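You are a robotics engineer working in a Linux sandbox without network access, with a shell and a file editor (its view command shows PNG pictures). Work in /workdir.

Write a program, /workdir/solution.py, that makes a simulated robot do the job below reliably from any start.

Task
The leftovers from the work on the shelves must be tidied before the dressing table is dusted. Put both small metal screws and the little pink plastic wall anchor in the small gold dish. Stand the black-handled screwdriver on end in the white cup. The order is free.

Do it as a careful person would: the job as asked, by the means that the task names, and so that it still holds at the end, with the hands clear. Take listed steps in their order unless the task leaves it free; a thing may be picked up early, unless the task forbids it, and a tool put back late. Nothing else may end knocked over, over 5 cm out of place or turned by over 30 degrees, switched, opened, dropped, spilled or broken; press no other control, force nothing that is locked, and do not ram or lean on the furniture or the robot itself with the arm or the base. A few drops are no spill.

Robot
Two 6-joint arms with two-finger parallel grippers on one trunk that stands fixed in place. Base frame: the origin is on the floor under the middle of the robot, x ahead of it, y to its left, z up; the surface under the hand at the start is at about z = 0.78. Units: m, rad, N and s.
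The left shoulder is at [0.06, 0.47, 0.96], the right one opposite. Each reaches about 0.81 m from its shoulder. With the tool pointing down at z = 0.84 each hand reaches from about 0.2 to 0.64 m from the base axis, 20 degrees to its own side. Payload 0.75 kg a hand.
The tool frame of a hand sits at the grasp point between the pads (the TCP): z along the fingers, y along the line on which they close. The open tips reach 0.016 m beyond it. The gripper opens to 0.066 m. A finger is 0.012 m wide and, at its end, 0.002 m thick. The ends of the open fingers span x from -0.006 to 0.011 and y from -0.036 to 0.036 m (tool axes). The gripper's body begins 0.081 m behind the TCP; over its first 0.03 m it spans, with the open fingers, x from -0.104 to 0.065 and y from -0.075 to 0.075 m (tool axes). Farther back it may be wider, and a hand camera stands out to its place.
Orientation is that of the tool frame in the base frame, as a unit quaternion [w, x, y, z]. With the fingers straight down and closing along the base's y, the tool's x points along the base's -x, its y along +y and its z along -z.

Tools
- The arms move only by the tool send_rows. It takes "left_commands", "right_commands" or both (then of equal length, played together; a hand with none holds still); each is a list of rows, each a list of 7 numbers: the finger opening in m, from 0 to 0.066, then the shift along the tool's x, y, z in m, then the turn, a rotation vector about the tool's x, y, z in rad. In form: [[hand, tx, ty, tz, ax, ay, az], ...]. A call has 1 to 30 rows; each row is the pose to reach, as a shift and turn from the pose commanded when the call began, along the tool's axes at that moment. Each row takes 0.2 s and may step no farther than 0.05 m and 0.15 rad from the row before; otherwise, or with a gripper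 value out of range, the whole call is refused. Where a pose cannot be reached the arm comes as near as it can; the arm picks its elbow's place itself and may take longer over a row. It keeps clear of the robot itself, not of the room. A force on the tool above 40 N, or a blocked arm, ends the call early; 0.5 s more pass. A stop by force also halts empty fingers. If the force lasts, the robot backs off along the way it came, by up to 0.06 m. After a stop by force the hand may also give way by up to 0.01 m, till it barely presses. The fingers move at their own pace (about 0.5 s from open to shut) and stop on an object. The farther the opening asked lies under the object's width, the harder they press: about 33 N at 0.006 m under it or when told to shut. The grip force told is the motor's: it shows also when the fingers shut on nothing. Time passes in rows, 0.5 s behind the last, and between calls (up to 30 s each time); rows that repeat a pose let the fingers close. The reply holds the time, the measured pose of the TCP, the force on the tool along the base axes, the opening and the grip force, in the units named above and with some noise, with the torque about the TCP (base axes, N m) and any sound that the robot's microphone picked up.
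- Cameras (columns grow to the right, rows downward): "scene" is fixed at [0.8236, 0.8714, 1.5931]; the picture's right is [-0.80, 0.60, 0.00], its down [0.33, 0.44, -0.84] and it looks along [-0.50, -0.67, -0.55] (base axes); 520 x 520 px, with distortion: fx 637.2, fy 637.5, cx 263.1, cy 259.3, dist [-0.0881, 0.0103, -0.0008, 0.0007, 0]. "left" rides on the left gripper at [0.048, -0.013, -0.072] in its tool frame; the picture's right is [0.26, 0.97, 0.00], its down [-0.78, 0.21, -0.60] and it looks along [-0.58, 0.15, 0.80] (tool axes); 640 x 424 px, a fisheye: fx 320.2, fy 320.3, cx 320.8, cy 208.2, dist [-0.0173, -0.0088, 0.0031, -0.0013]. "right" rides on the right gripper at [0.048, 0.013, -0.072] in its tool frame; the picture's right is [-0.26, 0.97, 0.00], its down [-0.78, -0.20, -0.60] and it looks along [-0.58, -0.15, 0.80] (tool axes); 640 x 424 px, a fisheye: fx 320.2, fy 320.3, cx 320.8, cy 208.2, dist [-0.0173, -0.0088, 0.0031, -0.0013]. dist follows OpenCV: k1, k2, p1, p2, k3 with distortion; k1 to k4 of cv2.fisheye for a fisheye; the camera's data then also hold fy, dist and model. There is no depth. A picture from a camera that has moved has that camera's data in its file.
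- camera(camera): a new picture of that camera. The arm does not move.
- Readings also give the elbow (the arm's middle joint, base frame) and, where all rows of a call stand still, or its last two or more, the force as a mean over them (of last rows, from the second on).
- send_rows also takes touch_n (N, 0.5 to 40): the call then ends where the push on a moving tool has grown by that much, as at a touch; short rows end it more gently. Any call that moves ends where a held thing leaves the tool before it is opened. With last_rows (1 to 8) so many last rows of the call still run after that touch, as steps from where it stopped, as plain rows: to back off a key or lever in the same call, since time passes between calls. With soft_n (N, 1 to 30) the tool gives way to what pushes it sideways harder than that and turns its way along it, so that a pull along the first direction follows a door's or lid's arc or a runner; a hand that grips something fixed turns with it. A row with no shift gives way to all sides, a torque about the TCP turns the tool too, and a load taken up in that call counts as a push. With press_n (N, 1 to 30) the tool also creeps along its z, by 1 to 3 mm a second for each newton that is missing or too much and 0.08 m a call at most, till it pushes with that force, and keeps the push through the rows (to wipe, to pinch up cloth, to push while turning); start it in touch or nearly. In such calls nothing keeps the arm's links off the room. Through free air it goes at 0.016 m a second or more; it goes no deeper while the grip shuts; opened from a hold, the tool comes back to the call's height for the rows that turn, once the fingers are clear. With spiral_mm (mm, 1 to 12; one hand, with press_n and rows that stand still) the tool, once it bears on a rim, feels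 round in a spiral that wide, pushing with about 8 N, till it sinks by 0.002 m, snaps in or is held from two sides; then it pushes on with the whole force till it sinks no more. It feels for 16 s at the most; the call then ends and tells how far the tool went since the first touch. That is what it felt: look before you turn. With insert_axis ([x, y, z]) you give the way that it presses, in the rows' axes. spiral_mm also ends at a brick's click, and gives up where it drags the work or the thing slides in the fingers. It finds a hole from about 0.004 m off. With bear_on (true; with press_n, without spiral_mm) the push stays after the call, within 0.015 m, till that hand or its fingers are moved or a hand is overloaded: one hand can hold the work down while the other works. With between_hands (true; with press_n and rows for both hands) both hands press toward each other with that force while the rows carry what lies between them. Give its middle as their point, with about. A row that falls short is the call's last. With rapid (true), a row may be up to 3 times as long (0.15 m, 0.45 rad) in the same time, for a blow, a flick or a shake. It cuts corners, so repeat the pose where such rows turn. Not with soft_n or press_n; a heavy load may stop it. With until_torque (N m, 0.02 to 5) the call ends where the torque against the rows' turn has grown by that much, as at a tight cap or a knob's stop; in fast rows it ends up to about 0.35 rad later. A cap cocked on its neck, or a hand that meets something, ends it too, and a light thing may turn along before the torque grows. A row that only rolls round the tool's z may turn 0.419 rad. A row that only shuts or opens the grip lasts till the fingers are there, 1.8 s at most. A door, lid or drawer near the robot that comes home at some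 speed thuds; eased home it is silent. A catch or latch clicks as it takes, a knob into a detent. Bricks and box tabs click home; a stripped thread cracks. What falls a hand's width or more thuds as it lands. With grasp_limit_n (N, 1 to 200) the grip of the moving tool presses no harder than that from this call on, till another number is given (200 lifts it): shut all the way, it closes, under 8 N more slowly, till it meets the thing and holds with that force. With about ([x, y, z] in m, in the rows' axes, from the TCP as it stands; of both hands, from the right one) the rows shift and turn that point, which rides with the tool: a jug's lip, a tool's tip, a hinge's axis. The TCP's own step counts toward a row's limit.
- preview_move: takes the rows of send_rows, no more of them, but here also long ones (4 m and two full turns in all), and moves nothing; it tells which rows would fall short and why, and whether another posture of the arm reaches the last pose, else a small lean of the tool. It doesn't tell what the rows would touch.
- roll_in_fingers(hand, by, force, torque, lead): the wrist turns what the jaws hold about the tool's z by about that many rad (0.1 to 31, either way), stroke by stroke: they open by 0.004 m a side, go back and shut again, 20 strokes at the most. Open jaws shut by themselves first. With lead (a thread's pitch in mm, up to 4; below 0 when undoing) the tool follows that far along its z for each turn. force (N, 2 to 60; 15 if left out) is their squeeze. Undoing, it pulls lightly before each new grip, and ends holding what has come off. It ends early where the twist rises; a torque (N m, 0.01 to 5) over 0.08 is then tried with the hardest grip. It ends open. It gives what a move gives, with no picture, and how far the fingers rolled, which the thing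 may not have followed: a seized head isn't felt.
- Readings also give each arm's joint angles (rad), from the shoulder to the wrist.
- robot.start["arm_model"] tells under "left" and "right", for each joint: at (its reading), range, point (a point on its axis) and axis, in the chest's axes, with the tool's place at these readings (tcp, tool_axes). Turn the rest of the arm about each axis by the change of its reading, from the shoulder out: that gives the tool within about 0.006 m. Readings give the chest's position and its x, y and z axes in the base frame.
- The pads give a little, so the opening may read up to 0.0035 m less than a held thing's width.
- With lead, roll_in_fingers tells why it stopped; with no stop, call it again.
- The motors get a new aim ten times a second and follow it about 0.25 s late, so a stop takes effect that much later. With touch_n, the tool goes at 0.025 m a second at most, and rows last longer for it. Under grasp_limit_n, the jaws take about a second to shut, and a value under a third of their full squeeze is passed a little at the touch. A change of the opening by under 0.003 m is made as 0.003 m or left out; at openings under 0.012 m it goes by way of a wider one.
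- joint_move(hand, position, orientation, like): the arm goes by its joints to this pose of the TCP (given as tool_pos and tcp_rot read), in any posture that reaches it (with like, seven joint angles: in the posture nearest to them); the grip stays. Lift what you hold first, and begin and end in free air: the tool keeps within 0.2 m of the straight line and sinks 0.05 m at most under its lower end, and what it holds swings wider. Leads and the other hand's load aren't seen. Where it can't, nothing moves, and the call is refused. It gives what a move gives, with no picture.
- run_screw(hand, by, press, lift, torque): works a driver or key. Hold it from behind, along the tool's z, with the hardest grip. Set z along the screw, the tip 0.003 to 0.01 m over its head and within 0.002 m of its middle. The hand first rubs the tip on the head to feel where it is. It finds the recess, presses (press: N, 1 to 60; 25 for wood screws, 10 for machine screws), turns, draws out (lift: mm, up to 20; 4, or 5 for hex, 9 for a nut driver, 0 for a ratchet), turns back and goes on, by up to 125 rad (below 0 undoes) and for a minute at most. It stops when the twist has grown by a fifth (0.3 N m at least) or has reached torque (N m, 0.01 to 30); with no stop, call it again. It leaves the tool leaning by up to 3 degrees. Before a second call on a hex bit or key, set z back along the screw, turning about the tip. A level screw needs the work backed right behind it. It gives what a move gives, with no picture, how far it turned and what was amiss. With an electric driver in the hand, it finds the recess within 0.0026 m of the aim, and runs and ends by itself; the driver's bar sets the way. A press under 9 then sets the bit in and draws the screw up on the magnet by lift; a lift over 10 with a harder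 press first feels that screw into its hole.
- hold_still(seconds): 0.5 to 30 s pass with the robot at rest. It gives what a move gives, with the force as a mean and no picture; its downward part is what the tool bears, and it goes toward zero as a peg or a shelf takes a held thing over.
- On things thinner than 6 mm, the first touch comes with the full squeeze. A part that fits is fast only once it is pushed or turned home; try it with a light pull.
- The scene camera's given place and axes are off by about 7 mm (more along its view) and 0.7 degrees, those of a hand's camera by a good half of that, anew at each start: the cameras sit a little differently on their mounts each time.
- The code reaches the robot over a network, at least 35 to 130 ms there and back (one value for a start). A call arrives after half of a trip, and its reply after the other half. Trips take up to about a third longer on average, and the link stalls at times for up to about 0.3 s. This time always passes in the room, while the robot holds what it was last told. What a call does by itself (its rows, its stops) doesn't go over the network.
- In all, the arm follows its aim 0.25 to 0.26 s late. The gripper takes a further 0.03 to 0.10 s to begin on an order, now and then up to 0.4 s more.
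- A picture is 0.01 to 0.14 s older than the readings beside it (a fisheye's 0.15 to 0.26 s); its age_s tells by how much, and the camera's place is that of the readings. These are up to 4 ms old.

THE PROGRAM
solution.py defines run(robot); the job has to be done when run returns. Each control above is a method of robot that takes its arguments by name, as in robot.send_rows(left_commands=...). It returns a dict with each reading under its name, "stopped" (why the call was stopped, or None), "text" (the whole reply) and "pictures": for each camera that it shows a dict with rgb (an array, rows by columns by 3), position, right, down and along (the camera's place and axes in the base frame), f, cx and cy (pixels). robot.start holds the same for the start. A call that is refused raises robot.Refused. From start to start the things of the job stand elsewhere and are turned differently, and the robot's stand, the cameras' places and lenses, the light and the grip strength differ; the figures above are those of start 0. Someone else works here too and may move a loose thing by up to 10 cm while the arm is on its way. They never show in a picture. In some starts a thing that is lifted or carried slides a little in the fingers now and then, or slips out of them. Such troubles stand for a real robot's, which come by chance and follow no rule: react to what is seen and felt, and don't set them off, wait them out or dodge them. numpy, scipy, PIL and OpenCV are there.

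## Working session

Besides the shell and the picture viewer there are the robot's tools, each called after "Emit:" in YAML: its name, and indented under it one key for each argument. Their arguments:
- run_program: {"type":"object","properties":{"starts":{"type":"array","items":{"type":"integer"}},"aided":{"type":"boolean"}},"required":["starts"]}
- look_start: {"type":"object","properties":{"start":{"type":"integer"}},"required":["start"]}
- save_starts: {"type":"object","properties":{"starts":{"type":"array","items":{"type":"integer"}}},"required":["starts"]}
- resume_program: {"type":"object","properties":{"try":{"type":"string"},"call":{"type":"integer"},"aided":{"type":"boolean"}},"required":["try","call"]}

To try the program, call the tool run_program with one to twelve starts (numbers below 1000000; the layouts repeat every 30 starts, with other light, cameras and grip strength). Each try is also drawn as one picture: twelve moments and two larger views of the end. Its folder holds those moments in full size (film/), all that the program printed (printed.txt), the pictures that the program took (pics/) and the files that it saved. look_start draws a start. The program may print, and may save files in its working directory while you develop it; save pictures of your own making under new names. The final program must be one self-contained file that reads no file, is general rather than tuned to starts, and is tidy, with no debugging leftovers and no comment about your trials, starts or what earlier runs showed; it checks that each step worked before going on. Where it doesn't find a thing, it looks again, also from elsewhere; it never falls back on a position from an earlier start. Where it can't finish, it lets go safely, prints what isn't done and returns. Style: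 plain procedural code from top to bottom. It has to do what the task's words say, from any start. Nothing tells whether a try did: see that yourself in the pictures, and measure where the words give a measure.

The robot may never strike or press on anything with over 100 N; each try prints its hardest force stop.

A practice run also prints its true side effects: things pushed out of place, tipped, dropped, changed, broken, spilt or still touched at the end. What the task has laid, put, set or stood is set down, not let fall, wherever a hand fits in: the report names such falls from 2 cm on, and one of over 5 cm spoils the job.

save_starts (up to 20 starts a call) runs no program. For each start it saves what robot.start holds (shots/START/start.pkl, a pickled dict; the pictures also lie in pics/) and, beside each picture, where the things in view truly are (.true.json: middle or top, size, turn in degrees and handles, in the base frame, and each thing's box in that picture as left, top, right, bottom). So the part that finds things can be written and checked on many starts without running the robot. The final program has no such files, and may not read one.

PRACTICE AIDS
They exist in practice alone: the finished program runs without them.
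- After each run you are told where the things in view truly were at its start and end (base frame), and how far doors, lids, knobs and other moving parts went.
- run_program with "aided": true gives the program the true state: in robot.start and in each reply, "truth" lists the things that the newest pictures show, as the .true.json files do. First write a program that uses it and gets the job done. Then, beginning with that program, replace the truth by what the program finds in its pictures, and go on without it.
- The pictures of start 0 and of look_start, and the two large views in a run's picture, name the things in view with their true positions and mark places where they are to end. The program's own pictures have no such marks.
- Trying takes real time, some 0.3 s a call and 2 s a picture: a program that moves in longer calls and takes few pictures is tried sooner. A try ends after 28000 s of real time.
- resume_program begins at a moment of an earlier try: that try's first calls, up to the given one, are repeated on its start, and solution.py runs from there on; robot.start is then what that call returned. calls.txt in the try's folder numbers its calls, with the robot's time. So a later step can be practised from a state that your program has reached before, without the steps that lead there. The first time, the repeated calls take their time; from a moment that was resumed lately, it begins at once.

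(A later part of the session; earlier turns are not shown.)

```bash
cd /workdir && cat src/30_camera.py src/40_find.py
```

```text
# ---------------------------------------------------------------- the hand cameras

def lens_angle(picture, angle):
    k, square = picture["dist"], angle * angle
    return 1 + square * (k[0] + square * (k[1] + square * (k[2] + square * k[3])))


def to_pixels(picture, points):
    """Fisheye pixels of points given in the camera's own frame."""
    radius = np.hypot(points[..., 0], points[..., 1]) + 1e-9
    angle = np.minimum(np.arctan2(radius, points[..., 2]), 1.5)
    scale = angle * lens_angle(picture, angle) / radius
    return np.stack([picture["cx"] + picture["f"] * scale * points[..., 0],
                     picture["cy"] + picture["fy"] * scale * points[..., 1]], axis=-1)


def to_rays(picture, pixels):
    """Unit rays, in the camera's own frame, through fisheye pixels."""
    flat = (pixels - [picture["cx"], picture["cy"]]) / [picture["f"], picture["fy"]]
    radius = np.linalg.norm(flat, axis=-1, keepdims=True) + 1e-9
    angle = radius
    for _ in range(8):
        angle = radius / lens_angle(picture, angle)
    return np.concatenate([np.sin(angle) * flat / radius, np.cos(angle)], axis=-1)


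def project(view, points):
    return to_pixels(view["picture"], (points - view["place"]) @ view["axes"])


def project_from_tool(arm, picture, points):
    return to_pixels(picture, (points - arm["camera_place"]) @ arm["camera_axes"])


def sample(image, pixels):
    pixels = pixels.astype(np.float32)
    return cv2.remap(image, pixels[..., 0], pixels[..., 1], cv2.INTER_LINEAR)


def take_picture(world, hand):
    """A picture taken at rest, with the readings that go with it."""
    world["readings"] = world["robot"].hold_still(seconds=0.5)
    picture = world["robot"].camera(camera=hand)["pictures"][hand]
    axes = np.array([picture["right"], picture["down"], picture["along"]]).T
    return {"hand": hand, "picture": picture, "joints": joints(world, hand),
            "opening": world["readings"][hand + "_width"], "load": world["arms"][hand]["load"],
            "read_place": np.array(picture["position"]),
            "read_axes": Rotation.from_matrix(axes).as_matrix()}


def camera_poses(arm, views):
    """Calibrated camera places and axes of one hand's views.

    The third result is what must be added to a place seen in a view to steer there by the
    joint readings, which differ a little from the camera's reading.
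    """
    readings = np.array([view["joints"] for view in views])
    read_tcp, read_tool, _, _ = chain(arm, readings)
    tcp, tool = tool_poses(arm, readings)
    correction = tool @ read_tool.transpose(0, 2, 1)
    seen_tool = np.array([view["read_axes"] for view in views]) @ arm["read_camera_axes"].T
    seen_tcp = np.array([view["read_place"] for view in views]) - seen_tool @ arm["read_camera_place"]
    slack = np.einsum("nij,nj->ni", correction, read_tcp - seen_tcp)
    seen_tool = correction @ seen_tool
    return tcp - slack + seen_tool @ arm["camera_place"], seen_tool @ arm["camera_axes"], slack


def hand_mask(arm, view):
    """The pixels that the fingers and their load hide."""
    picture = view["picture"]
    mask = np.zeros(picture["rgb"].shape[:2], np.uint8)
    for side in (-1, 1):
        corners = project_from_tool(arm, picture, finger_sections(view["opening"], side))
        for pair in zip(corners[:-1], corners[1:]):
            cv2.fillConvexPoly(mask, cv2.convexHull(np.vstack(pair).round().astype(np.int32)), 1)
    for point in view["load"]:
        gripped = np.linalg.norm(point - view["load"][0]) < HANDLE_LENGTH
        radius = view["opening"] / 2 + 0.003 if gripped else 0.006
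        size = picture["f"] * radius / np.linalg.norm(point - arm["camera_place"])
        cv2.circle(mask, project_from_tool(arm, picture, point).round().astype(int), int(size), 1, -1)
    return cv2.dilate(mask, np.ones((5, 5), np.uint8)) > 0


def develop(world, view):
    """Add the calibrated pose, the usable pixels and colours in which the table is white."""
    arm, picture = world["arms"][view["hand"]], view["picture"]
    view["place"], view["axes"], view["slack"] = (value[0] for value in camera_poses(arm, [view]))
    rgb = cv2.GaussianBlur(picture["rgb"].astype(np.float32), (0, 0), 0.6)
    rows, columns = np.indices(rgb.shape[:2])
    usable = ~hand_mask(arm, view)
    usable &= np.hypot(columns - picture["cx"], rows - picture["cy"]) < 1.03 * picture["f"]
    light = rgb.mean(axis=2)
    white = np.median(rgb[usable & (light > 0.85 * np.percentile(light[usable], 85))], axis=0)
    view["colours"], view["usable"] = rgb / white, usable.astype(np.float32)
    return view


def look(world, hand):
    return develop(world, take_picture(world, hand))


# ---------------------------------------------------------------- calibration

def fit_camera_place(arm, views):
    """Find the camera's place on the hand from the outline of the open fingertips."""
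    picture = views[0]["picture"]
    light = np.percentile([view["picture"]["rgb"].mean(axis=2) for view in views], 75, axis=0)
    light = np.minimum(light / np.percentile(light, 80), 0.8).astype(np.float32)
    light = cv2.GaussianBlur(light, (0, 0), 1.5)
    edges = (([-0.002, 0.0, 0.016], [0.007, 0.0, 0.016], [0, 0, 1]),
             ([-0.002, 0.0, 0.016], [-0.0135, 0.0034, -0.014], [-1, 0, 0]),
             ([0.007, 0.0041, 0.016], [0.0132, 0.0168, -0.014], [1, 1, 0]))
    points, normals = [], []
    for side, (first, last, outward) in itertools.product((-1, 1), edges):
        line = (np.linspace(first, last, 8)[1:-1] + [0, OPEN / 2, 0]) * [1, side, 1]
        pixels = project_from_tool(arm, picture, line)
        outside = project_from_tool(arm, picture, line + 0.001 * np.array(outward) * [1, side, 1])
        normal = unit(pixels[-1] - pixels[0])[::-1] * [1, -1]
        points.append(line)
        normals.append(np.outer(np.sign((outside - pixels) @ normal), normal))
    points, normals = np.vstack(points), np.vstack(normals)
    for reach, step, width in ((0.015, 0.001, 2.5), (0.0012, 0.0002, 1.5)):
        places = arm["camera_place"] + box_points([-reach] * 3, [reach] * 3, step + 1e-9)
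        pixels = to_pixels(picture, (points - places[:, None]) @ arm["camera_axes"])
        contrast = sample(light, pixels + width * normals) - sample(light, pixels - width * normals)
        arm["camera_place"] = places[contrast.mean(axis=1).argmax()]


def match_features(world, views):
    """Rows of: first view, second view, ray in the first, ray in the second."""
    sift = cv2.SIFT_create(1200, contrastThreshold=0.02)
    features = []
    for view in views:
        mask = cv2.erode(develop(world, view)["usable"].astype(np.uint8), np.ones((11, 11)))
        grey = cv2.cvtColor(view["picture"]["rgb"], cv2.COLOR_RGB2GRAY)
        spots, marks = sift.detectAndCompute(grey, mask)
        if len(spots) > 2:
            rays = to_rays(view["picture"], np.array([spot.pt for spot in spots]) - 0.25)
            features.append((len(features), rays, np.sqrt(marks / marks.sum(axis=1, keepdims=True))))
        else:
            features.append((len(features), None, None))
    matches = [np.zeros((0, 8))]
    for (a, rays_a, marks_a), (b, rays_b, marks_b) in itertools.combinations(features, 2):
        if rays_a is None or rays_b is None:
            continue
        distance = np.sqrt(np.maximum(2 - 2 * marks_a @ marks_b.T, 0))
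        partner, ranked = distance.argmin(axis=1), np.partition(distance, 1, axis=1)
        good = ranked[:, 0] < 0.8 * ranked[:, 1]
        good &= distance.argmin(axis=0)[partner] == np.arange(len(partner))
        matches.append(np.c_[np.tile([a, b], (good.sum(), 1)), rays_a[good], rays_b[partner[good]]])
    return np.vstack(matches)


def calibrate(world, views):
    """Fit the joints' offsets, the cameras' mounts and the arms' places to the views.

    Matched features must lie on rays that meet. Returns whether enough of them do.
    """
    views = sorted(views, key=lambda view: HANDS.index(view["hand"]))
    own = {hand: [view for view in views if view["hand"] == hand] for hand in HANDS}
    tips = {}
    for hand, arm in world["arms"].items():
        tcp, tool, _, _ = chain(arm, [view["joints"] for view in own[hand]])
        places = np.array([view["read_place"] for view in own[hand]]) - tcp
        axes = tool.transpose(0, 2, 1) @ np.array([view["read_axes"] for view in own[hand]])
        arm["read_camera_place"] = arm["camera_place"] = np.einsum("nji,nj->i", tool, places) / len(tcp)
        arm["read_camera_axes"] = arm["camera_axes"] = Rotation.from_matrix(axes).mean().as_matrix()
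        fit_camera_place(arm, own[hand])
        tips[hand] = (TIP - arm["camera_place"]) @ arm["camera_axes"]
    matches = match_features(world, views)
    spread = np.tile([0.018, 0.009, 0.009] + [0.045] * 3 + [0.006] * 3 + [0.0015] * 3, 2)

    def misses(values):
        poses = []
        for hand, part in zip(HANDS, (values * spread).reshape(2, 12)):
            arm = world["arms"][hand]
            arm["offsets"], arm["shift"] = part[:6], part[9:]
            arm["camera_axes"] = arm["read_camera_axes"] @ turn(part[6:9])
            arm["camera_place"] = TIP - arm["camera_axes"] @ tips[hand]
            poses.append(camera_poses(arm, own[hand]))
        places, axes, _ = (np.concatenate(pair) for pair in zip(*poses))
        a, b = matches[:, 0].astype(int), matches[:, 1].astype(int)
        ray_a = np.einsum("nij,nj->ni", axes[a], matches[:, 2:5])
        ray_b = np.einsum("nij,nj->ni", axes[b], matches[:, 5:8])
        across_a, across_b = (np.cross(places[b] - places[a], ray) for ray in (ray_a, ray_b))
        size = np.sqrt(np.sum(across_a ** 2 + across_b ** 2, axis=1)) + 1e-9
        return views[0]["picture"]["f"] * np.sum(across_a * ray_b, axis=1) / size

    def residuals(values, scale):
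        miss = misses(values)
        return np.r_[scale * np.sign(miss) * np.sqrt(np.log1p((miss / scale) ** 2)), values]

    values = np.zeros(24)
    matches = matches[np.abs(misses(values)) < 70]
    for scale in (12.0, 4.0, 1.2):
        values = least_squares(residuals, values, args=(scale,), max_nfev=25).x
    miss = np.abs(misses(values))
    for view in views:
        develop(world, view)
    note('calibrated', np.sum(miss < 1.0), [np.round(a['offsets'] * 1000).tolist() for a in world['arms'].values()])
    return np.sum(miss < 1.0) > 300


# ---------------------------------------------------------------- finding things

def grid(area, step, height):
    x, y = np.meshgrid(np.arange(area[0], area[1], step), np.arange(area[2], area[3], step),
                       indexing="ij")
    return np.stack([x, y, np.full_like(x, TABLE + height)], axis=-1)


def around(place, reach):
    return place[0] - reach, place[0] + reach, place[1] - reach, place[1] + reach


def top_view(view, height, area=AREA, steepest=0.45):
    """The picture laid onto a level plane: the points, their colours and which are seen."""
    points = grid(area, PIXEL, height)
    pixels = project(view, points)
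    seen = sample(view["usable"], pixels) > 0.99
    seen &= unit(view["place"] - points)[..., 2] > steepest
    return points, sample(view["colours"], pixels), seen


def tints(colours):
    """Lightness, redness and yellowness; the table has 1, 0 and 0."""
    light = colours.mean(axis=-1)
    scale = np.maximum(light, 0.3)
    return (light, (colours[..., 0] - colours[..., 1]) / scale,
            (colours[..., 0] - colours[..., 2]) / scale)


def is_table(colours):
    light, red, yellow = tints(colours)
    return (light > 0.4) & (np.abs(red) < 0.06) & (np.abs(yellow) < 0.12)


def disc(size):
    return cv2.getStructuringElement(cv2.MORPH_ELLIPSE, (size, size))


def blobs(mask, least, most, margin):
    """Each connected patch with a fitting pixel count, as a window and the patch within it."""
    count, labels, stats, _ = cv2.connectedComponentsWithStats(mask.astype(np.uint8))
    for label in range(1, count):
        left, top, width, height, size = stats[label]
        if least <= size <= most:
            window = (slice(max(top - margin, 0), top + height + margin),
                      slice(max(left - margin, 0), left + width + margin))
            yield window, labels[window] == label


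def border(patch, inner, outer):
    distance = ndimage.distance_transform_edt(~patch)
    return (distance > inner) & (distance <= outer)


def stick(points):
    """Middle, yaw, length and mean width of a long patch of points."""
    mean = points.mean(axis=0)
    axis = np.linalg.svd(points - mean, full_matrices=False)[2][0]
    along = (points - mean) @ axis
    across = (points - mean) @ np.cross(UP, axis)
    return (mean + axis * (along.min() + along.max()) / 2, np.arctan2(axis[1], axis[0]),
            np.ptp(along) + PIXEL, np.sqrt(12) * across.std())


def sighting(kind, place, yaw, view, quality):
    weight = quality / np.linalg.norm(view["place"] - place) ** 2
    return {"kind": kind, "place": place, "yaw": yaw, "view": view, "weight": weight}


def see_parts(view, area=AREA):
    """Screws (thin and dark) and anchors (short and pink) that lie on the table."""
    points, colours, seen = top_view(view, PART_AXIS, area)
    light, red, yellow = tints(colours)
    dark = 1 - light / np.maximum(cv2.morphologyEx(light, cv2.MORPH_CLOSE, disc(13)), 0.05)
    grey = dark * (np.abs(yellow) < 0.2)
    pink = cv2.GaussianBlur(red, (0, 0), 0.8)
    table = is_table(colours)
    found = []
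    for kind, signal, floor in (("screw", dark, 0.2), ("screw", grey, 0.36), ("anchor", pink, 0.04),
                                ("anchor", pink * (yellow < 2.5 * red), 0.05)):
        for window, patch in blobs((signal > floor) & seen, 45, 520, 8):
            level = np.percentile(signal[window][patch], 85)
            core = patch & (signal[window] > 0.45 * level)
            place, yaw, length, width = stick(points[window][core])
            if (not 0.75 < length / PART_LENGTH[kind] < 1.25
                    or any(np.linalg.norm(one["place"] - place) < 0.006 for one in found)):
                continue
            redness, yellowness = red[window][core].mean(), yellow[window][core].mean()
            if kind == "screw":
                beyond = np.outer([-1, 1], length / 2 + np.arange(0.003, 0.009, 0.001))
                ends = tints(sample(view["colours"], project(view, place + beyond[..., None] * heading(yaw))))
                goes_on = ((ends[0] < 0.55) & (np.abs(ends[2]) < 0.2)).mean(axis=1).max() > 0.5
                fits = (0.002 < width < 0.008 and level > 0.3 and redness < 0.07
                        and abs(yellowness) < 0.16 and not goes_on)
            else:
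                fits = (0.003 < width < 0.012 and level > 0.06 and yellowness < 2 * redness
                        and light[window][core].mean() > 0.5)
            whole = seen[window][border(core, 0, 2)].all()
            free = table[window][border(core, 3, 7) & seen[window]]
            if fits and whole and free.size and free.mean() > 0.7:
                found.append(sighting(kind, place, yaw, view, free.mean() ** 4))
    return found


def see_driver(view, area=AREA):
    """A black bar of the handle's size with a waist and a shaft at one end.

    Its place is the middle of the handle, and its yaw points to the shaft.
    """
    points, colours, seen = top_view(view, HANDLE_RADIUS, area, steepest=0.33)
    light, red, _ = tints(colours)
    black = cv2.morphologyEx(((light < 0.36) & seen).astype(np.uint8), cv2.MORPH_OPEN, disc(9))
    found = []
    for window, patch in blobs(black, 1300, 3600, 10):
        place, yaw, length, width = stick(points[window][patch])
        if not (0.85 < length / HANDLE_LENGTH < 1.32 and 0.017 < width < 0.036
                and abs(red[window][patch].mean()) < 0.1
                and seen[window][border(patch, 0, 3)].mean() > 0.85):
            continue
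        along = (points[window][patch] - place) @ heading(yaw)
        ahead, behind = (np.sum(np.abs(along - side * 0.034) < 0.006) for side in (1, -1))
        if min(ahead, behind) > 0.9 * max(ahead, behind):
            continue
        yaw += np.pi * (ahead > behind)
        strip = place + (np.arange(0.056, 0.1, 0.002)[:, None, None] * heading(yaw)
                         + np.arange(-0.008, 0.0085, 0.001)[:, None] * heading(yaw + np.pi / 2))
        pixels = project(view, strip)
        shown = sample(view["usable"], pixels).min(axis=1) > 0.99
        profile = sample(view["colours"], pixels).mean(axis=2)[shown]
        if shown.sum() < 5 or np.median(np.ptp(profile, axis=1)) > 0.1:
            found.append(sighting("driver", place, yaw, view, 1.0))
    return found


def ring_kernel(inner, outer):
    steps = np.arange(-60, 61) * PIXEL
    radius = np.hypot(*np.meshgrid(steps, steps))
    ring = ((radius >= inner) & (radius < outer)).astype(np.float32)
    return ring / ring.sum()


def fit_rim(view, kind, place):
    """Fit the dish's or the cup's rim: its middle, and the shares of it found and in view.

    Outward, the dish's gold ends at the rim, and the cup's grey inside gives way to white.
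    """
    radius, least = (DISH_RADIUS, 0.25) if kind == "dish" else (CUP_BORE, 0.06)
    spokes = heading(np.arange(72) * np.pi / 36)
    for reach in (0.008, 0.004, 0.003):
        radii = radius + np.arange(-reach - 0.0015, reach + 0.0016, 0.0005)
        pixels = project(view, place + spokes[:, None] * radii[:, None])
        light, _, yellow = tints(sample(view["colours"], pixels))
        profile = -np.clip(yellow / 0.35, 0, 1) if kind == "dish" else np.log(np.maximum(light, 0.22))
        rise = profile[:, 6:] - profile[:, :-6]
        shown = sample(view["usable"], pixels).min(axis=1) > 0.99
        good = shown & (rise.max(axis=1) > least)
        if good.sum() < 12:
            return place, 0.0, shown.mean()
        edge = (place + spokes * radii[3 + rise.argmax(axis=1), None])[good, :2]
        fit = least_squares(lambda c: np.linalg.norm(edge - c, axis=1) - radius, place[:2],
                            loss="cauchy", f_scale=0.001, x_scale=0.001)
        place = np.r_[fit.x, place[2]]
    return place, np.sum(np.abs(fit.fun) < 0.002) / len(spokes), shown.mean()


def rim_is_there(view, vessel):
    """Whether the rim is where it is thought to be, as far as the view shows that place."""
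    place, found, shown = fit_rim(view, vessel["kind"], vessel["place"])
    note("rim", vessel["kind"], found, shown, np.linalg.norm(place - vessel["place"]))
    return shown < 0.22 or (found > 0.45 * shown and np.linalg.norm(place - vessel["place"]) < 0.008)


def peaks(score, least, count):
    score = score.copy()
    for _ in range(count):
        row, column = np.unravel_index(score.argmax(), score.shape)
        if score[row, column] < least:
            return
        yield row, column
        score[max(row - 40, 0):row + 40, max(column - 40, 0):column + 40] = -1


def see_dish(view, area=AREA):
    """A golden ring of the dish's size with nothing golden round it."""
    points, colours, seen = top_view(view, DISH_HEIGHT, area)
    _, red, yellow = tints(colours)
    gold = ((yellow > 0.2) & (red < 0.65 * yellow) & seen).astype(np.float32)
    shares = []
    for ring in (ring_kernel(0.026, DISH_RADIUS), ring_kernel(DISH_RADIUS, 0.05)):
        shown = cv2.filter2D(seen.astype(np.float32), -1, ring)
        shares.append(cv2.filter2D(gold, -1, ring) / np.maximum(shown, 0.4))
    found = []
    for spot in peaks(shares[0] - shares[1], 0.6, 2):
        place, share, _ = fit_rim(view, "dish", points[spot])
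        if share > 0.36:
            found.append(sighting("dish", place, 0.0, view, share ** 2))
    return found


def see_cup(view, area=AREA):
    """A grey round opening inside a lighter rim, at the height of the cup."""
    if view["place"][2] < TABLE + CUP_HEIGHT + 0.05:
        return []
    points, colours, seen = top_view(view, CUP_HEIGHT, area, steepest=0.35)
    light, red, yellow = tints(colours)
    pale = seen & (light > 0.22) & (np.abs(red) < 0.14) & (np.abs(yellow) < 0.3)
    smooth = np.log(np.maximum(cv2.GaussianBlur(light, (0, 0), 1.2), 0.05))
    slope = np.stack(np.gradient(smooth))
    slope *= cv2.erode(pale.astype(np.uint8), disc(5)) / (np.linalg.norm(slope, axis=0) + 0.015)
    ring = ring_kernel(CUP_BORE - 0.002, CUP_BORE + 0.002)
    outward = np.indices(ring.shape) - 60.0
    outward /= np.linalg.norm(outward, axis=0) + 1e-9
    score = sum(cv2.filter2D(part, -1, ring * way) for part, way in zip(slope, outward))
    found = []
    for spot in peaks(score, 0.25, 2):
        place, share, shown = fit_rim(view, "cup", points[spot])
        if share > max(0.7 * shown, 0.33):
            found.append(sighting("cup", place, 0.0, view, share ** 2))
    return found


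def opening_view(view, vessel, height, radius):
    """A dish's or cup's inside, laid onto a level plane: points, tints and which of them count."""
    points, colours, seen = top_view(view, height, around(vessel["place"], 0.045))
    inside = np.linalg.norm((points - vessel["place"])[..., :2], axis=-1) < radius
    return points, *tints(colours), seen & inside


def count_lines(points):
    normals = heading(np.arange(0, np.pi, 0.06))
    count = 0
    while len(points):
        across = normals @ points.T
        support = (np.abs(across[:, :, None] - across[:, None]) < 0.0011).sum(axis=2)
        note("line", support.max())
        if support.max() < 28:
            break
        angle, point = np.unravel_index(support.argmax(), support.shape)
        points = points[np.abs(across[angle] - across[angle, point]) > 0.004]
        count += 1
    return count


def count_in_dish(view, dish):
    """How many screws (dark lines) and anchors (a pink patch) show in the dish."""
    points, light, red, yellow, inside = opening_view(view, dish, DISH_FLOOR + PART_AXIS, 0.028)
    pink = inside & (red > 0.05) & (yellow < 2 * red) & (light > 0.35)
    pink = ndimage.binary_opening(pink, np.ones((3, 3)))
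    dark = inside & (light < 0.7 * cv2.morphologyEx(light, cv2.MORPH_CLOSE, disc(15))) & (yellow < 0.5)
    note("dish areas", int(dark.sum()), int(pink.sum()), int(inside.sum()))
    return {"screw": count_lines(points[dark & ~ndimage.binary_dilation(pink)]),
            "anchor": int(pink.sum() > 50)}


def count_in_cup(view, cup):
    """One screwdriver if something black and thick rises through the cup's opening."""
    _, light, _, _, inside = opening_view(view, cup, CUP_HEIGHT, CUP_BORE)
    black = inside & (light < min(0.36, 0.6 * np.median(np.r_[light[inside], 0.5])))
    note("cup area", int(cv2.morphologyEx(black.astype(np.uint8), cv2.MORPH_OPEN, disc(9)).sum()))
    return {"driver": int(cv2.morphologyEx(black.astype(np.uint8), cv2.MORPH_OPEN, disc(9)).sum() > 120)}


def looks_into(view, cup):
    """Whether a view from close above shows the cup's dim inside rather than the table."""
    _, light, _, _, inside = opening_view(view, cup, 0.07, 0.03)
    note("inside", np.median(np.r_[light[inside], 0.0]), inside.sum())
    return np.median(np.r_[light[inside], 0.0]) < 0.62


def handle_sits_right(arm, view):
    """Whether the picture is black all along where the held handle is thought to be."""
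    core = np.linspace(arm["load"][1], arm["load"][7], 20)[:, None] + np.outer([-3, 3], [0, 0.001, 0])
    light = sample(view["colours"], project_from_tool(arm, view["picture"], core)).mean(axis=2)
    note("handle", np.mean(light < 0.48), np.percentile(light, 85))
    return np.mean(light < 0.48) > 0.85


def gather(sightings):
    """Merge sightings of the same thing from different views, the best supported first."""
    groups = []
    for one in sorted(sightings, key=lambda one: -one["weight"]):
        for group in groups:
            if (group[0]["kind"] == one["kind"] and abs(np.cos(group[0]["yaw"] - one["yaw"])) > 0.94
                    and np.linalg.norm(group[0]["place"] - one["place"]) < 0.012):
                group.append(one)
                break
        else:
            groups.append([one])
    things = []
    for group in groups:
        weights = np.array([one["weight"] for one in group])
        ways = np.array([heading(one["yaw"]) for one in group])
        agree = np.sign(ways @ ways[0])
        way = (weights * agree) @ ways * np.sign(weights @ agree)
        things.append({"kind": group[0]["kind"], "yaw": np.arctan2(way[1], way[0]),
                       "place": np.average([one["place"] for one in group], axis=0, weights=weights),
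                       "sightings": group, "contents": [], "tries": 0, "doubt": 0.0,
                       "pushed": np.zeros(3)})
    return sorted(things, key=lambda thing: -len(thing["sightings"]))


def level(world, views):
    """Shift both arms' frames so that the small parts are seen on the table from every view."""
    parts = gather([one for view in views for one in see_parts(view)])
    slants, misses = [np.array([0.3])], [np.zeros(1)]
    for part in parts[:3]:
        places = np.array([one["place"] for one in part["sightings"]])
        rays = np.array([one["view"]["place"] for one in part["sightings"]]) - places
        slant = rays[:, :2] / rays[:, 2:]
        slants.append((slant - slant.mean(axis=0)).ravel())
        misses.append((places - places.mean(axis=0))[:, :2].ravel())
    slants, misses = np.concatenate(slants), np.concatenate(misses)
    for arm in world["arms"].values():
        arm["shift"] = arm["shift"] + UP * (slants @ misses) / (slants @ slants)
    for view in views:
        develop(world, view)
```

```bash
cd /workdir && cat src/50_map.py src/60_plan.py
```

```text
# ---------------------------------------------------------------- what stands in the way

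def carve(views):
    """Height of what stands on each cell: the column through which the views see no table."""
    heights = np.arange(1, 36) * CELL
    points = np.stack([grid(AREA, CELL, height) for height in heights], axis=2)
    clear, blocked = np.zeros((2, *points.shape[:3]))
    for view in views:
        colours = cv2.GaussianBlur(view["colours"], (0, 0), 1.0)
        light, _, yellow = tints(colours)
        table = is_table(colours)
        flat = np.dstack([table, table | (light > 0.25) & (yellow < -0.1), view["usable"] > 0])
        flat = cv2.morphologyEx(flat.astype(np.float32), cv2.MORPH_OPEN, disc(5))
        found = sample(flat, project(view, points).reshape(len(points), -1, 2))
        found = found.reshape(points.shape) > 0.5
        seen = found[..., 2] & (unit(view["place"] - points)[..., 2] > 0.3)
        through = np.where(heights > CLOTH_HEIGHT, found[..., 1], found[..., 0])
        clear += seen & through
        blocked += seen & ~through
    solid = ndimage.grey_closing(clear <= 0.2 * blocked, size=(1, 1, 9), mode="nearest")
    tops = np.cumprod(solid, axis=2).sum(axis=2) * CELL
    tops[-3:] = heights[-1]
    return tops


def cell_of(points):
    return np.moveaxis((points - [AREA[0], AREA[2], TABLE]) / CELL, -1, 0)


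def read_map(chart, points):
    return ndimage.map_coordinates(chart, cell_of(points)[:chart.ndim], order=1, mode="nearest")


def map_clutter(world):
    """Take the things of the job out of the carved heights; measure the room round the rest."""
    cells, tops = grid(AREA, CELL, 2 * CELL), world["tops"]
    for thing in world["things"]:
        tops[distance_to(thing, cells) < 0.007] = 0.0
    tops *= ndimage.binary_opening(tops, np.ones((2, 2)))
    world["bare"] = ndimage.distance_transform_edt(tops == 0, sampling=CELL)
    standing = (tops > 0) & (cells[..., 0] > EDGE_STRIP)
    solid = (np.arange(60) * CELL <= tops[..., None]) & standing[..., None]
    world["room"] = ndimage.distance_transform_edt(~solid, sampling=CELL) - CELL


def distance_to_line(points, first, last):
    way = last - first
    along = np.clip((points - first) @ way / (way @ way), 0, 1)
    return np.linalg.norm(points - first - along[..., None] * way, axis=-1)


def distance_to_corner(beside, above):
    return np.hypot(np.maximum(beside, 0), np.maximum(above, 0)) + np.minimum(
        np.maximum(beside, above), 0)


def spine(thing):
    """Points along a screw, the anchor or the screwdriver, from one end to the other."""
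    if thing["kind"] == "driver":
        span = np.linspace(-HANDLE_LENGTH / 2, DRIVER_AHEAD, 15)
    else:
        span = np.linspace(-0.5, 0.5, 4) * PART_LENGTH[thing["kind"]]
    return thing["place"] + np.outer(span, heading(thing["yaw"]))


def distance_to(thing, points):
    kind, place, way = thing["kind"], thing["place"], heading(thing["yaw"])
    if kind in PART_LENGTH:
        half = way * (PART_LENGTH[kind] / 2 - 0.002)
        return distance_to_line(points, place - half, place + half) - 0.004
    if kind == "driver":
        return np.minimum(distance_to_line(points, place - 0.038 * way, place + 0.038 * way) - 0.013,
                          distance_to_line(points, place, place + DRIVER_AHEAD * way) - 0.006)
    beside = np.linalg.norm(points[..., :2] - place[:2], axis=-1) - thing["doubt"]
    above = points[..., 2] - place[2]
    distance = distance_to_corner(beside - (DISH_RADIUS if kind == "dish" else CUP_RADIUS), above)
    if kind == "cup" and thing["contents"]:
        return np.minimum(distance, distance_to_corner(beside - 0.075, np.abs(above - 0.04) - 0.04))
    return distance


def room_at(world, points, ignored=()):
    """Distance from points to the clutter, the robot's stand and the things of the job."""
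    room = np.minimum(read_map(world["room"], points),
                      distance_to_corner(points[..., 0] - STAND_FRONT, points[..., 2] - STAND_TOP))
    for thing in world["things"]:
        if not any(thing is other for other in ignored):
            room = np.minimum(room, distance_to(thing, points))
    return room


def clearance(world, hand, readings, opening, ignored=(), over_table=True):
    """The least room round the hand, its load and the forearm, for each row of readings.

    Unless over_table is set, the fingers and their load may touch the table.
    """
    arm = world["arms"][hand]
    places, axes, _, points = chain(arm, readings + arm["offsets"])
    body = body_points()
    outline = np.vstack([body, finger_points(opening), arm["load"]])
    outline = outline @ axes.transpose(0, 2, 1) + (places + arm["shift"])[:, None]
    forearm = np.linspace(points[:, 3], points[:, 4], 6, axis=1)
    lowest = outline[:, :None if over_table else len(body), 2].min(axis=1)
    return np.min([room_at(world, outline, ignored).min(axis=1), lowest - TABLE,
                   room_at(world, forearm).min(axis=1) - 0.035], axis=0)


def slip_risk(world, places, axes, load):
    """How bad a slip of the load would be at these tool poses.

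    It grows with the height, and with clutter or the table's edge near where the load would lie.
    """
    points = load @ axes.transpose(0, 2, 1) + places[:, None]
    toppling = unit((points[:, :1] - points[:, -1:]) * [1, 1, 0] + 1e-9)
    landing = points[:, -1:] + np.linalg.norm(load - load[-1], axis=1)[:, None] * toppling
    height = np.maximum(points[..., 2].mean(axis=1) - TABLE, 0.01)
    crowding = 1 - read_map(world["bare"], landing).min(axis=1) / (0.03 + 0.45 * height)
    return height * (1 + 12 * np.maximum(crowding, 0) ** 2)


# ---------------------------------------------------------------- planning moves

def raised(arm, readings, height):
    """Readings with the tool lifted to a height and drawn in as the elbow needs it, or None."""
    places, axes = tool_poses(arm, readings)
    rise = TABLE + height - places[0, 2]
    if rise <= 0:
        return readings
    inward = unit((arm["points"][0] - places[0]) * [1, 1, 0])
    ways = UP + np.outer(np.linspace(0, 0.8, 9), inward)
    found, reached = solve(arm, places + rise * ways, np.repeat(axes, len(ways), axis=0), readings)
    bend = np.where(reached, np.minimum(found[:, 2], min(readings[2], STRETCHED)), 0.0)
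    return found[bend.argmax()] if reached.any() else None


def spare_room(world, hand, stops, opening):
    """The least room beyond what is needed on a way through the stops.

    Less than the margin is needed near an end that has less, and a hand that starts inside the
    room kept round something may rise out of it.
    """
    steps = np.vstack([np.linspace(first, last, int(np.abs(last - first).max() / 0.03) + 2)
                       for first, last in zip(stops, stops[1:])])
    room = clearance(world, hand, steps, opening)
    places = tool_poses(world["arms"][hand], steps)[0][:, :2]
    gone, to_go = (np.linalg.norm(places - places[end], axis=1) for end in (0, -1))
    need = np.minimum(room[0] + 0.3 * gone, room[-1] + 0.3 * to_go) - 0.003
    leaving = np.cumprod(room < 0) > 0
    return np.min(np.where(leaving & (gone < 0.02), 0.0, room - np.minimum(need, MARGIN)))


def plan_route(world, hand, goal, opening):
    """The lowest way up, across and down to the goal readings that keeps clear of everything."""
    arm, now = world["arms"][hand], joints(world, hand)
    if clearance(world, hand, goal, opening)[0] < -0.005:
        return None
    best, best_spare = None, -0.012
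    for height in np.arange(arm["height"], 0.33, 0.02):
        stops = [now, raised(arm, now, height), raised(arm, goal, height), goal]
        if stops[1] is None or stops[2] is None:
            continue
        spare = spare_room(world, hand, stops, opening)
        if spare > best_spare + 0.001:
            best, best_spare = stops[1:], spare
        if best_spare >= -0.001:
            break
    note("route", hand, height, best_spare, clearance(world, hand, np.array([now, goal]), opening))
    return best


def plan_stop(world, hand, goal):
    """A low stop on the way to the goal readings, chosen so that a slip would do least harm."""
    arm, now = world["arms"][hand], joints(world, hand)
    low = raised(arm, now, arm["height"])
    if low is None:
        return None
    (place, end), (axes, end_axes) = tool_poses(arm, np.array([low, goal]))
    x, y, yaw = combinations(np.arange(0.24, 0.52, 0.03), np.arange(-0.42, 0.43, 0.04),
                             np.radians(range(-100, 101, 20)))
    places, axes = np.c_[x, y, np.full_like(x, place[2])], turn(np.outer(yaw, UP)) @ axes
    stops, reached = solve(arm, places, axes, low)
    rise = max((end + end_axes @ arm["load"][-1])[2] - place[2], 0.0)
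    highs, also = solve(arm, places + rise * UP, axes, stops)
    keep = reached & also & (highs[:, 2] > STRETCHED)
    if not keep.any():
        return None
    ways = np.stack(np.broadcast_arrays(low, stops, highs, goal), axis=1)[keep]
    places, axes = tool_poses(arm, np.linspace(ways[:, :-1], ways[:, 1:], 7, axis=2).reshape(-1, 6))
    loads = (arm["load"] @ axes.transpose(0, 2, 1) + places[:, None]).reshape(len(ways), 21, -1, 3)
    lengths = np.linalg.norm(np.diff(loads, axis=1), axis=3).mean(axis=2)
    risks = slip_risk(world, places, axes, arm["load"]).reshape(-1, 21)
    costs = np.sum(lengths * (risks[:, 1:] + risks[:, :-1]), axis=1)
    beneath = loads[:, 2:7] * [1, 1, 0] + (TABLE + 0.04) * UP
    costs += room_at(world, beneath).min(axis=(1, 2)) < MARGIN
    for index in np.argsort(costs)[:150]:
        if (clearance(world, hand, ways[index, 1:3], 0.025).min() > MARGIN
                and spare_room(world, hand, [now, *ways[index, :2]], 0.025) > -0.001):
            note("stop", tool_poses(arm, ways[index, 1])[0][0], np.degrees(yaw[keep][index]), costs[index], costs.min())
            return ways[index, 1]


def travel(world, hand, goal, opening=None, tolerance=0.004):
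    """Go to the goal readings by a route that keeps clear of everything.

    Before the table is mapped, the hands only move between poses high above it.
    """
    arm = world["arms"][hand]
    if "room" not in world:
        return drive(world, hand, goal)
    route = plan_route(world, hand, goal, max(opening or 0.0, world["readings"][hand + "_width"]))
    if route is None:
        return False
    up, over, goal = route
    pace = 0.025 if len(arm["load"]) else 0.035
    if not settle(world, hand, up, 0.007, 0.02):
        return False
    if opening is not None:
        arm["opening"] = opening
    if np.abs(goal - over).max() < 0.002:
        return settle(world, hand, goal, tolerance, pace)
    return settle(world, hand, over, 0.005, pace) and settle(world, hand, goal, tolerance, 0.02)


def carry(world, hand, goal):
    """Travel with a load; from afar by way of a low stop over bare table."""
    places = tool_poses(world["arms"][hand], np.array([joints(world, hand), goal]))[0]
    if places[0, 2] < TABLE + 2 * LOW and np.linalg.norm(places[1] - places[0]) > 0.12:
        stop = plan_stop(world, hand, goal)
        if stop is not None and not travel(world, hand, stop, tolerance=0.012):
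            return False
    return travel(world, hand, goal)


def listed_pose(world, hand, entry, twist=0.0):
    """Readings for one of the listed poses, with the hand twisted about its own axis."""
    side = 1 if hand == "left" else -1
    x, y, z, yaw, pitch, roll = entry
    axes = tool_axes(*np.radians([side * yaw, pitch, side * roll])) @ turn(UP * twist)
    return solve(world["arms"][hand], [x, side * y, z], axes)[0][0]


def rest(world, hand):
    goal = listed_pose(world, hand, REST)
    return np.abs(goal - joints(world, hand)).max() < 0.08 or travel(world, hand, goal, OPEN, 0.03)


def best_choice(world, hand, stages, axes, costs, opening, ignored, least, wanted):
    """Choose among ways to pass a few tool places (the stages) with fixed tool axes.

    Returns the index and the readings at each stage of the cheapest way that is within reach
    and has the least room asked; less room than wanted adds to the cost. Else None.
    """
    arm = world["arms"][hand]
    readings, reached = solve(arm, stages[0], axes)
    index, readings = np.flatnonzero(reached), readings[None, reached]
    for places in stages[1:]:
        if len(index):
            more, reached = solve(arm, places[index], axes[index], readings[-1])
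            index, readings = index[reached], np.vstack([readings, more[None]])[:, reached]
    if not len(index):
        return None
    turning = np.abs(readings[0] - joints(world, hand)).max(axis=1)
    strain = np.maximum(STRETCHED - readings[:, :, 2:5:2].min(axis=0), 0) / [0.15, 0.35]
    costs = costs[index] + 0.2 * turning + np.sum(strain ** 2, axis=1)
    best, best_cost = None, np.inf
    for batch in np.array_split(np.argsort(costs), len(costs) // 60 + 1):
        if costs[batch[0]] >= best_cost:
            break
        room = np.min([clearance(world, hand, stage[batch], opening, ignored, over_table=False)
                       for stage in readings], axis=0)
        total = costs[batch] + 8 * (np.maximum(wanted - room, 0) / (wanted - least)) ** 2
        total[room < least] = np.inf
        if total.min() < best_cost:
            best, best_cost = batch[total.argmin()], total.min()
            best_room = room[total.argmin()]
    note("choice", hand, len(index), best_cost, None if best is None else best_room)
    return None if best is None else (index[best], readings[:, best])


def resting_on(spots, axes, points, middle):
    """Tool places that put the tool's point middle over the spots and the lowest point on them."""
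    places = spots - axes @ middle
    places[..., 2] = spots[..., 2] - (axes[..., 2, :] @ points.T).min(axis=-1)
    return places


# ---------------------------------------------------------------- planning grasps and set-downs

def grasp_poses(thing, skew, pitch, roll, along, opening):
    """Tool poses with the open fingertips on the table at either side of the thing."""
    axes = tool_axes(thing["yaw"] + skew, pitch, roll)
    spots = at_height(thing["place"], 0.0) + np.multiply.outer(along, heading(thing["yaw"]))
    depth = 0.008 if thing["kind"] == "driver" else 0.001
    return resting_on(spots, axes, finger_points(opening), TIP - depth * UP), axes


def plan_grasp(world, hand, thing, least):
    """The grasp's skew, pitch, roll, place along the thing and opening, and where to hover."""
    is_driver = thing["kind"] == "driver"
    sets = DRIVER_GRASPS if is_driver else PART_GRASPS
    for opening, *choices in sets if least < ROOMY else sets[:1]:
        flip, skew, pitch, roll, along = combinations((0, 180), *choices)
        if is_driver:
            hover = np.array([0.0, 0.0, -0.06])
            costs = (((np.where(flip, -pitch, pitch) - 30) / 20) ** 2 + flip / 60 + (skew / 3) ** 2
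                     + (roll / 7) ** 2 + 60 * np.abs(along + 0.012))
        else:
            hover = np.array([-0.008, 0.0, -0.06])
            costs = ((pitch / 22) ** 2 + (skew / 14) ** 2 + np.abs(pitch * skew) / 120
                     + np.abs(roll) / 3.2 + 150 * np.abs(along))
        grasps = np.array([*np.radians([flip + skew, pitch, roll]), along])
        places, axes = grasp_poses(thing, *grasps, opening)
        stages = [places + part * axes @ hover for part in (1.0, 0.6, 0.3, 0.0)]
        choice = best_choice(world, hand, stages, axes, costs, opening, [thing], least, 0.016)
        if choice:
            note("grasp", hand, thing["kind"], np.degrees(grasps[:3, choice[0]]), along[choice[0]])
            return (*grasps[:, choice[0]], opening), choice[1][0]


def load_way(arm):
    """The way along the held thing, in the tool frame; for the screwdriver, toward its tip."""
    return unit(arm["load"][-1] - arm["load"][0])


def plan_dish(world, hand, dish):
    """Where to hover, and the tool's place relative to the dish and its axes to let go."""
    arm = world["arms"][hand]
    way = load_way(arm)
    yaw, pitch, slot = combinations(np.radians(range(0, 360, 15)), np.radians(range(-24, 25, 6)),
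                                    (-0.011, 0.0, 0.011))
    axes = tool_axes(yaw, pitch)
    spots = slot[:, None] * heading(yaw + np.pi / 2)
    costs = (np.arcsin(axes[:, 2] @ way) / 0.2) ** 2 + (pitch / 0.4) ** 2 + (slot == 0)
    for first, last in dish["contents"]:
        parts = spots[:, None] + np.linspace(-0.015, 0.015, 5)[:, None] * heading(yaw)[:, None]
        costs += 25 * np.maximum(1 - distance_to_line(parts, first, last).min(axis=1) / 0.014, 0) ** 2
    gap = 0.006 if dish["contents"] else 0.002
    offsets = resting_on(spots + UP * (DISH_FLOOR - DISH_HEIGHT + gap), axes,
                         np.vstack([finger_points(0.0), arm["load"]]), arm["load"].mean(axis=0))
    stages = [dish["place"] + offsets - back * axes[:, :, 2] for back in (0.046, 0.02, 0.0)]
    choice = best_choice(world, hand, stages, axes, costs, 0.016, [dish], 0.002, 0.02)
    if choice:
        note("dish plan", np.degrees([yaw[choice[0]], pitch[choice[0]]]), slot[choice[0]])
        return choice[1][0], offsets[choice[0]], axes[choice[0]]


def plan_cup(world, hand, cup):
    """Where to wait, and the tool's places relative to the cup above it and at its floor.

    The screwdriver goes in leaning away from the hand, nearly as it will stand.
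    """
    arm = world["arms"][hand]
    way, tip = load_way(arm), arm["load"][-1]
    yaw, lean = combinations(np.radians(range(0, 360, 10)), np.radians((20, 15, 10, 5)))
    side = np.sign(way[0])
    axes = tool_axes(yaw, side * (np.pi / 2 - lean - np.arcsin(way[2])))
    away = side * heading(yaw)
    depth = CUP_HEIGHT - CUP_FLOOR
    above = 0.035 * UP - axes @ tip
    below = away * (0.022 - depth * np.tan(lean))[:, None] - depth * UP - axes @ tip
    stages = [cup["place"] + offset for offset in (above, (above + below) / 2, below,
                                                   below - 0.05 * axes[:, :, 2])]
    costs = (np.radians(20) - lean) / 0.1 + 3 * slip_risk(world, stages[0], axes, arm["load"])
    rim_room = distance_to(cup, stages[2][:, None] + body_points() @ axes.transpose(0, 2, 1))
    costs[rim_room.min(axis=1) < 0.008] = np.inf
    choice = best_choice(world, hand, stages, axes, costs, 0.05, [cup], 0.004, 0.03)
    if choice:
        note("cup plan", np.degrees([yaw[choice[0]], lean[choice[0]]]), choice[1][2])
        return choice[1][0], above[choice[0]], below[choice[0]], axes[choice[0]]


def plan_free_spot(world, hand, receiver):
    """Where to hover and the tool pose to lay the load on a free spot, handy for the receiver."""
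    arm = world["arms"][hand]
    way = load_way(arm)
    x, y, yaw = combinations(np.arange(0.3, 0.5, 0.03), np.arange(-0.3, 0.31, 0.04),
                             np.radians(range(0, 360, 30)))
    axes = tool_axes(yaw, -np.sign(way[0]) * np.arcsin(way[2]))
    spots = np.c_[x, y, np.full_like(x, TABLE)]
    places = resting_on(spots, axes, finger_points(0.0), TIP)
    wrists = spots - 0.08 * axes @ way - world["arms"][receiver]["points"][0]
    costs = 40 * np.abs(np.linalg.norm(wrists[:, :2], axis=1) - 0.42)
    choice = best_choice(world, hand, [places + 0.04 * UP, places], axes, costs, 0.045, [], 0.003, 0.04)
    if choice:
        return choice[1][0], places[choice[0]], axes[choice[0]]


def plan_push(world, hand, vessel, thing):
    """Where to hover, and the tool's places and axes that slide a vessel away from a thing.

    The fingers push low and a little apart, so that the vessel neither tips nor turns aside.
    """
    height, pitches = (0.03, (45, 55)) if vessel["kind"] == "cup" else (0.013, (-12, 0, 12))
    yaw, length, side, pitch = combinations(np.radians(range(0, 360, 15)), (0.015, 0.025, 0.035),
                                            (1, -1), np.radians(pitches))
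    ways, middle = heading(yaw), at_height(vessel["place"], 0.006)
    goals = middle + length[:, None] * ways
    gain = distance_to(thing, goals) - distance_to(thing, middle)
    allowed = ((gain > 0.008) & (read_map(world["bare"], goals) > CUP_RADIUS + 0.005)
               & (room_at(world, goals, [vessel]) > CUP_RADIUS + 0.002)
               & (np.linalg.norm(vessel["pushed"] + goals - middle, axis=1) < PUSH_LIMIT))
    axes = tool_axes(yaw + np.pi * (side < 0), side * pitch)
    spots = at_height(middle, height) - (DISH_RADIUS + 0.005 + PUSH_RUN_UP) * ways
    first = resting_on(spots, axes, finger_points(PUSH_OPENING), TIP)
    last = first + (length[:, None] + PUSH_RUN_UP) * ways
    stages = [first - 0.05 * axes[:, :, 2], first, last]
    costs = np.where(allowed, (0.035 - gain) / 0.003 + (side < 0), np.inf)
    choice = best_choice(world, hand, stages, axes, costs, PUSH_OPENING, [vessel], NARROW, 0.005)
    if choice:
        note("push", hand, vessel["kind"], np.degrees([yaw[choice[0]], pitch[choice[0]]]), gain[choice[0]])
        return choice[1][0], first[choice[0]], last[choice[0]], axes[choice[0]]


def plan_view(world, hand, place, distance, avoided):
    """Readings from which the place shows clear of fingers and load, other than the ways avoided."""
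    arm = world["arms"][hand]
    yaw, pitch, roll = combinations(np.radians(range(0, 360, 20)), np.radians(range(-30, 46, 15)),
                                    np.radians((-20, 0, 20)))
    axes = tool_axes(yaw, pitch, roll)
    past = [0.03, -0.045 * np.sign(arm["camera_place"][1]), 0] if len(arm["load"]) else [0.01, 0, 0]
    sight = axes @ unit(TIP + past - arm["camera_place"])
    costs = 8 * (1 + sight[:, 2])
    for view in avoided:
        costs += 6 * np.maximum(axes[:, :, 0] @ view["axes"] @ arm["camera_axes"][0], 0)
    places = place - distance * sight - axes @ arm["camera_place"]
    if len(arm["load"]):
        costs += 20 * slip_risk(world, places, axes, arm["load"])
    choice = best_choice(world, hand, [places], axes, costs, OPEN, [], MARGIN, 2 * MARGIN)
    if choice:
        return choice[1][0]
```

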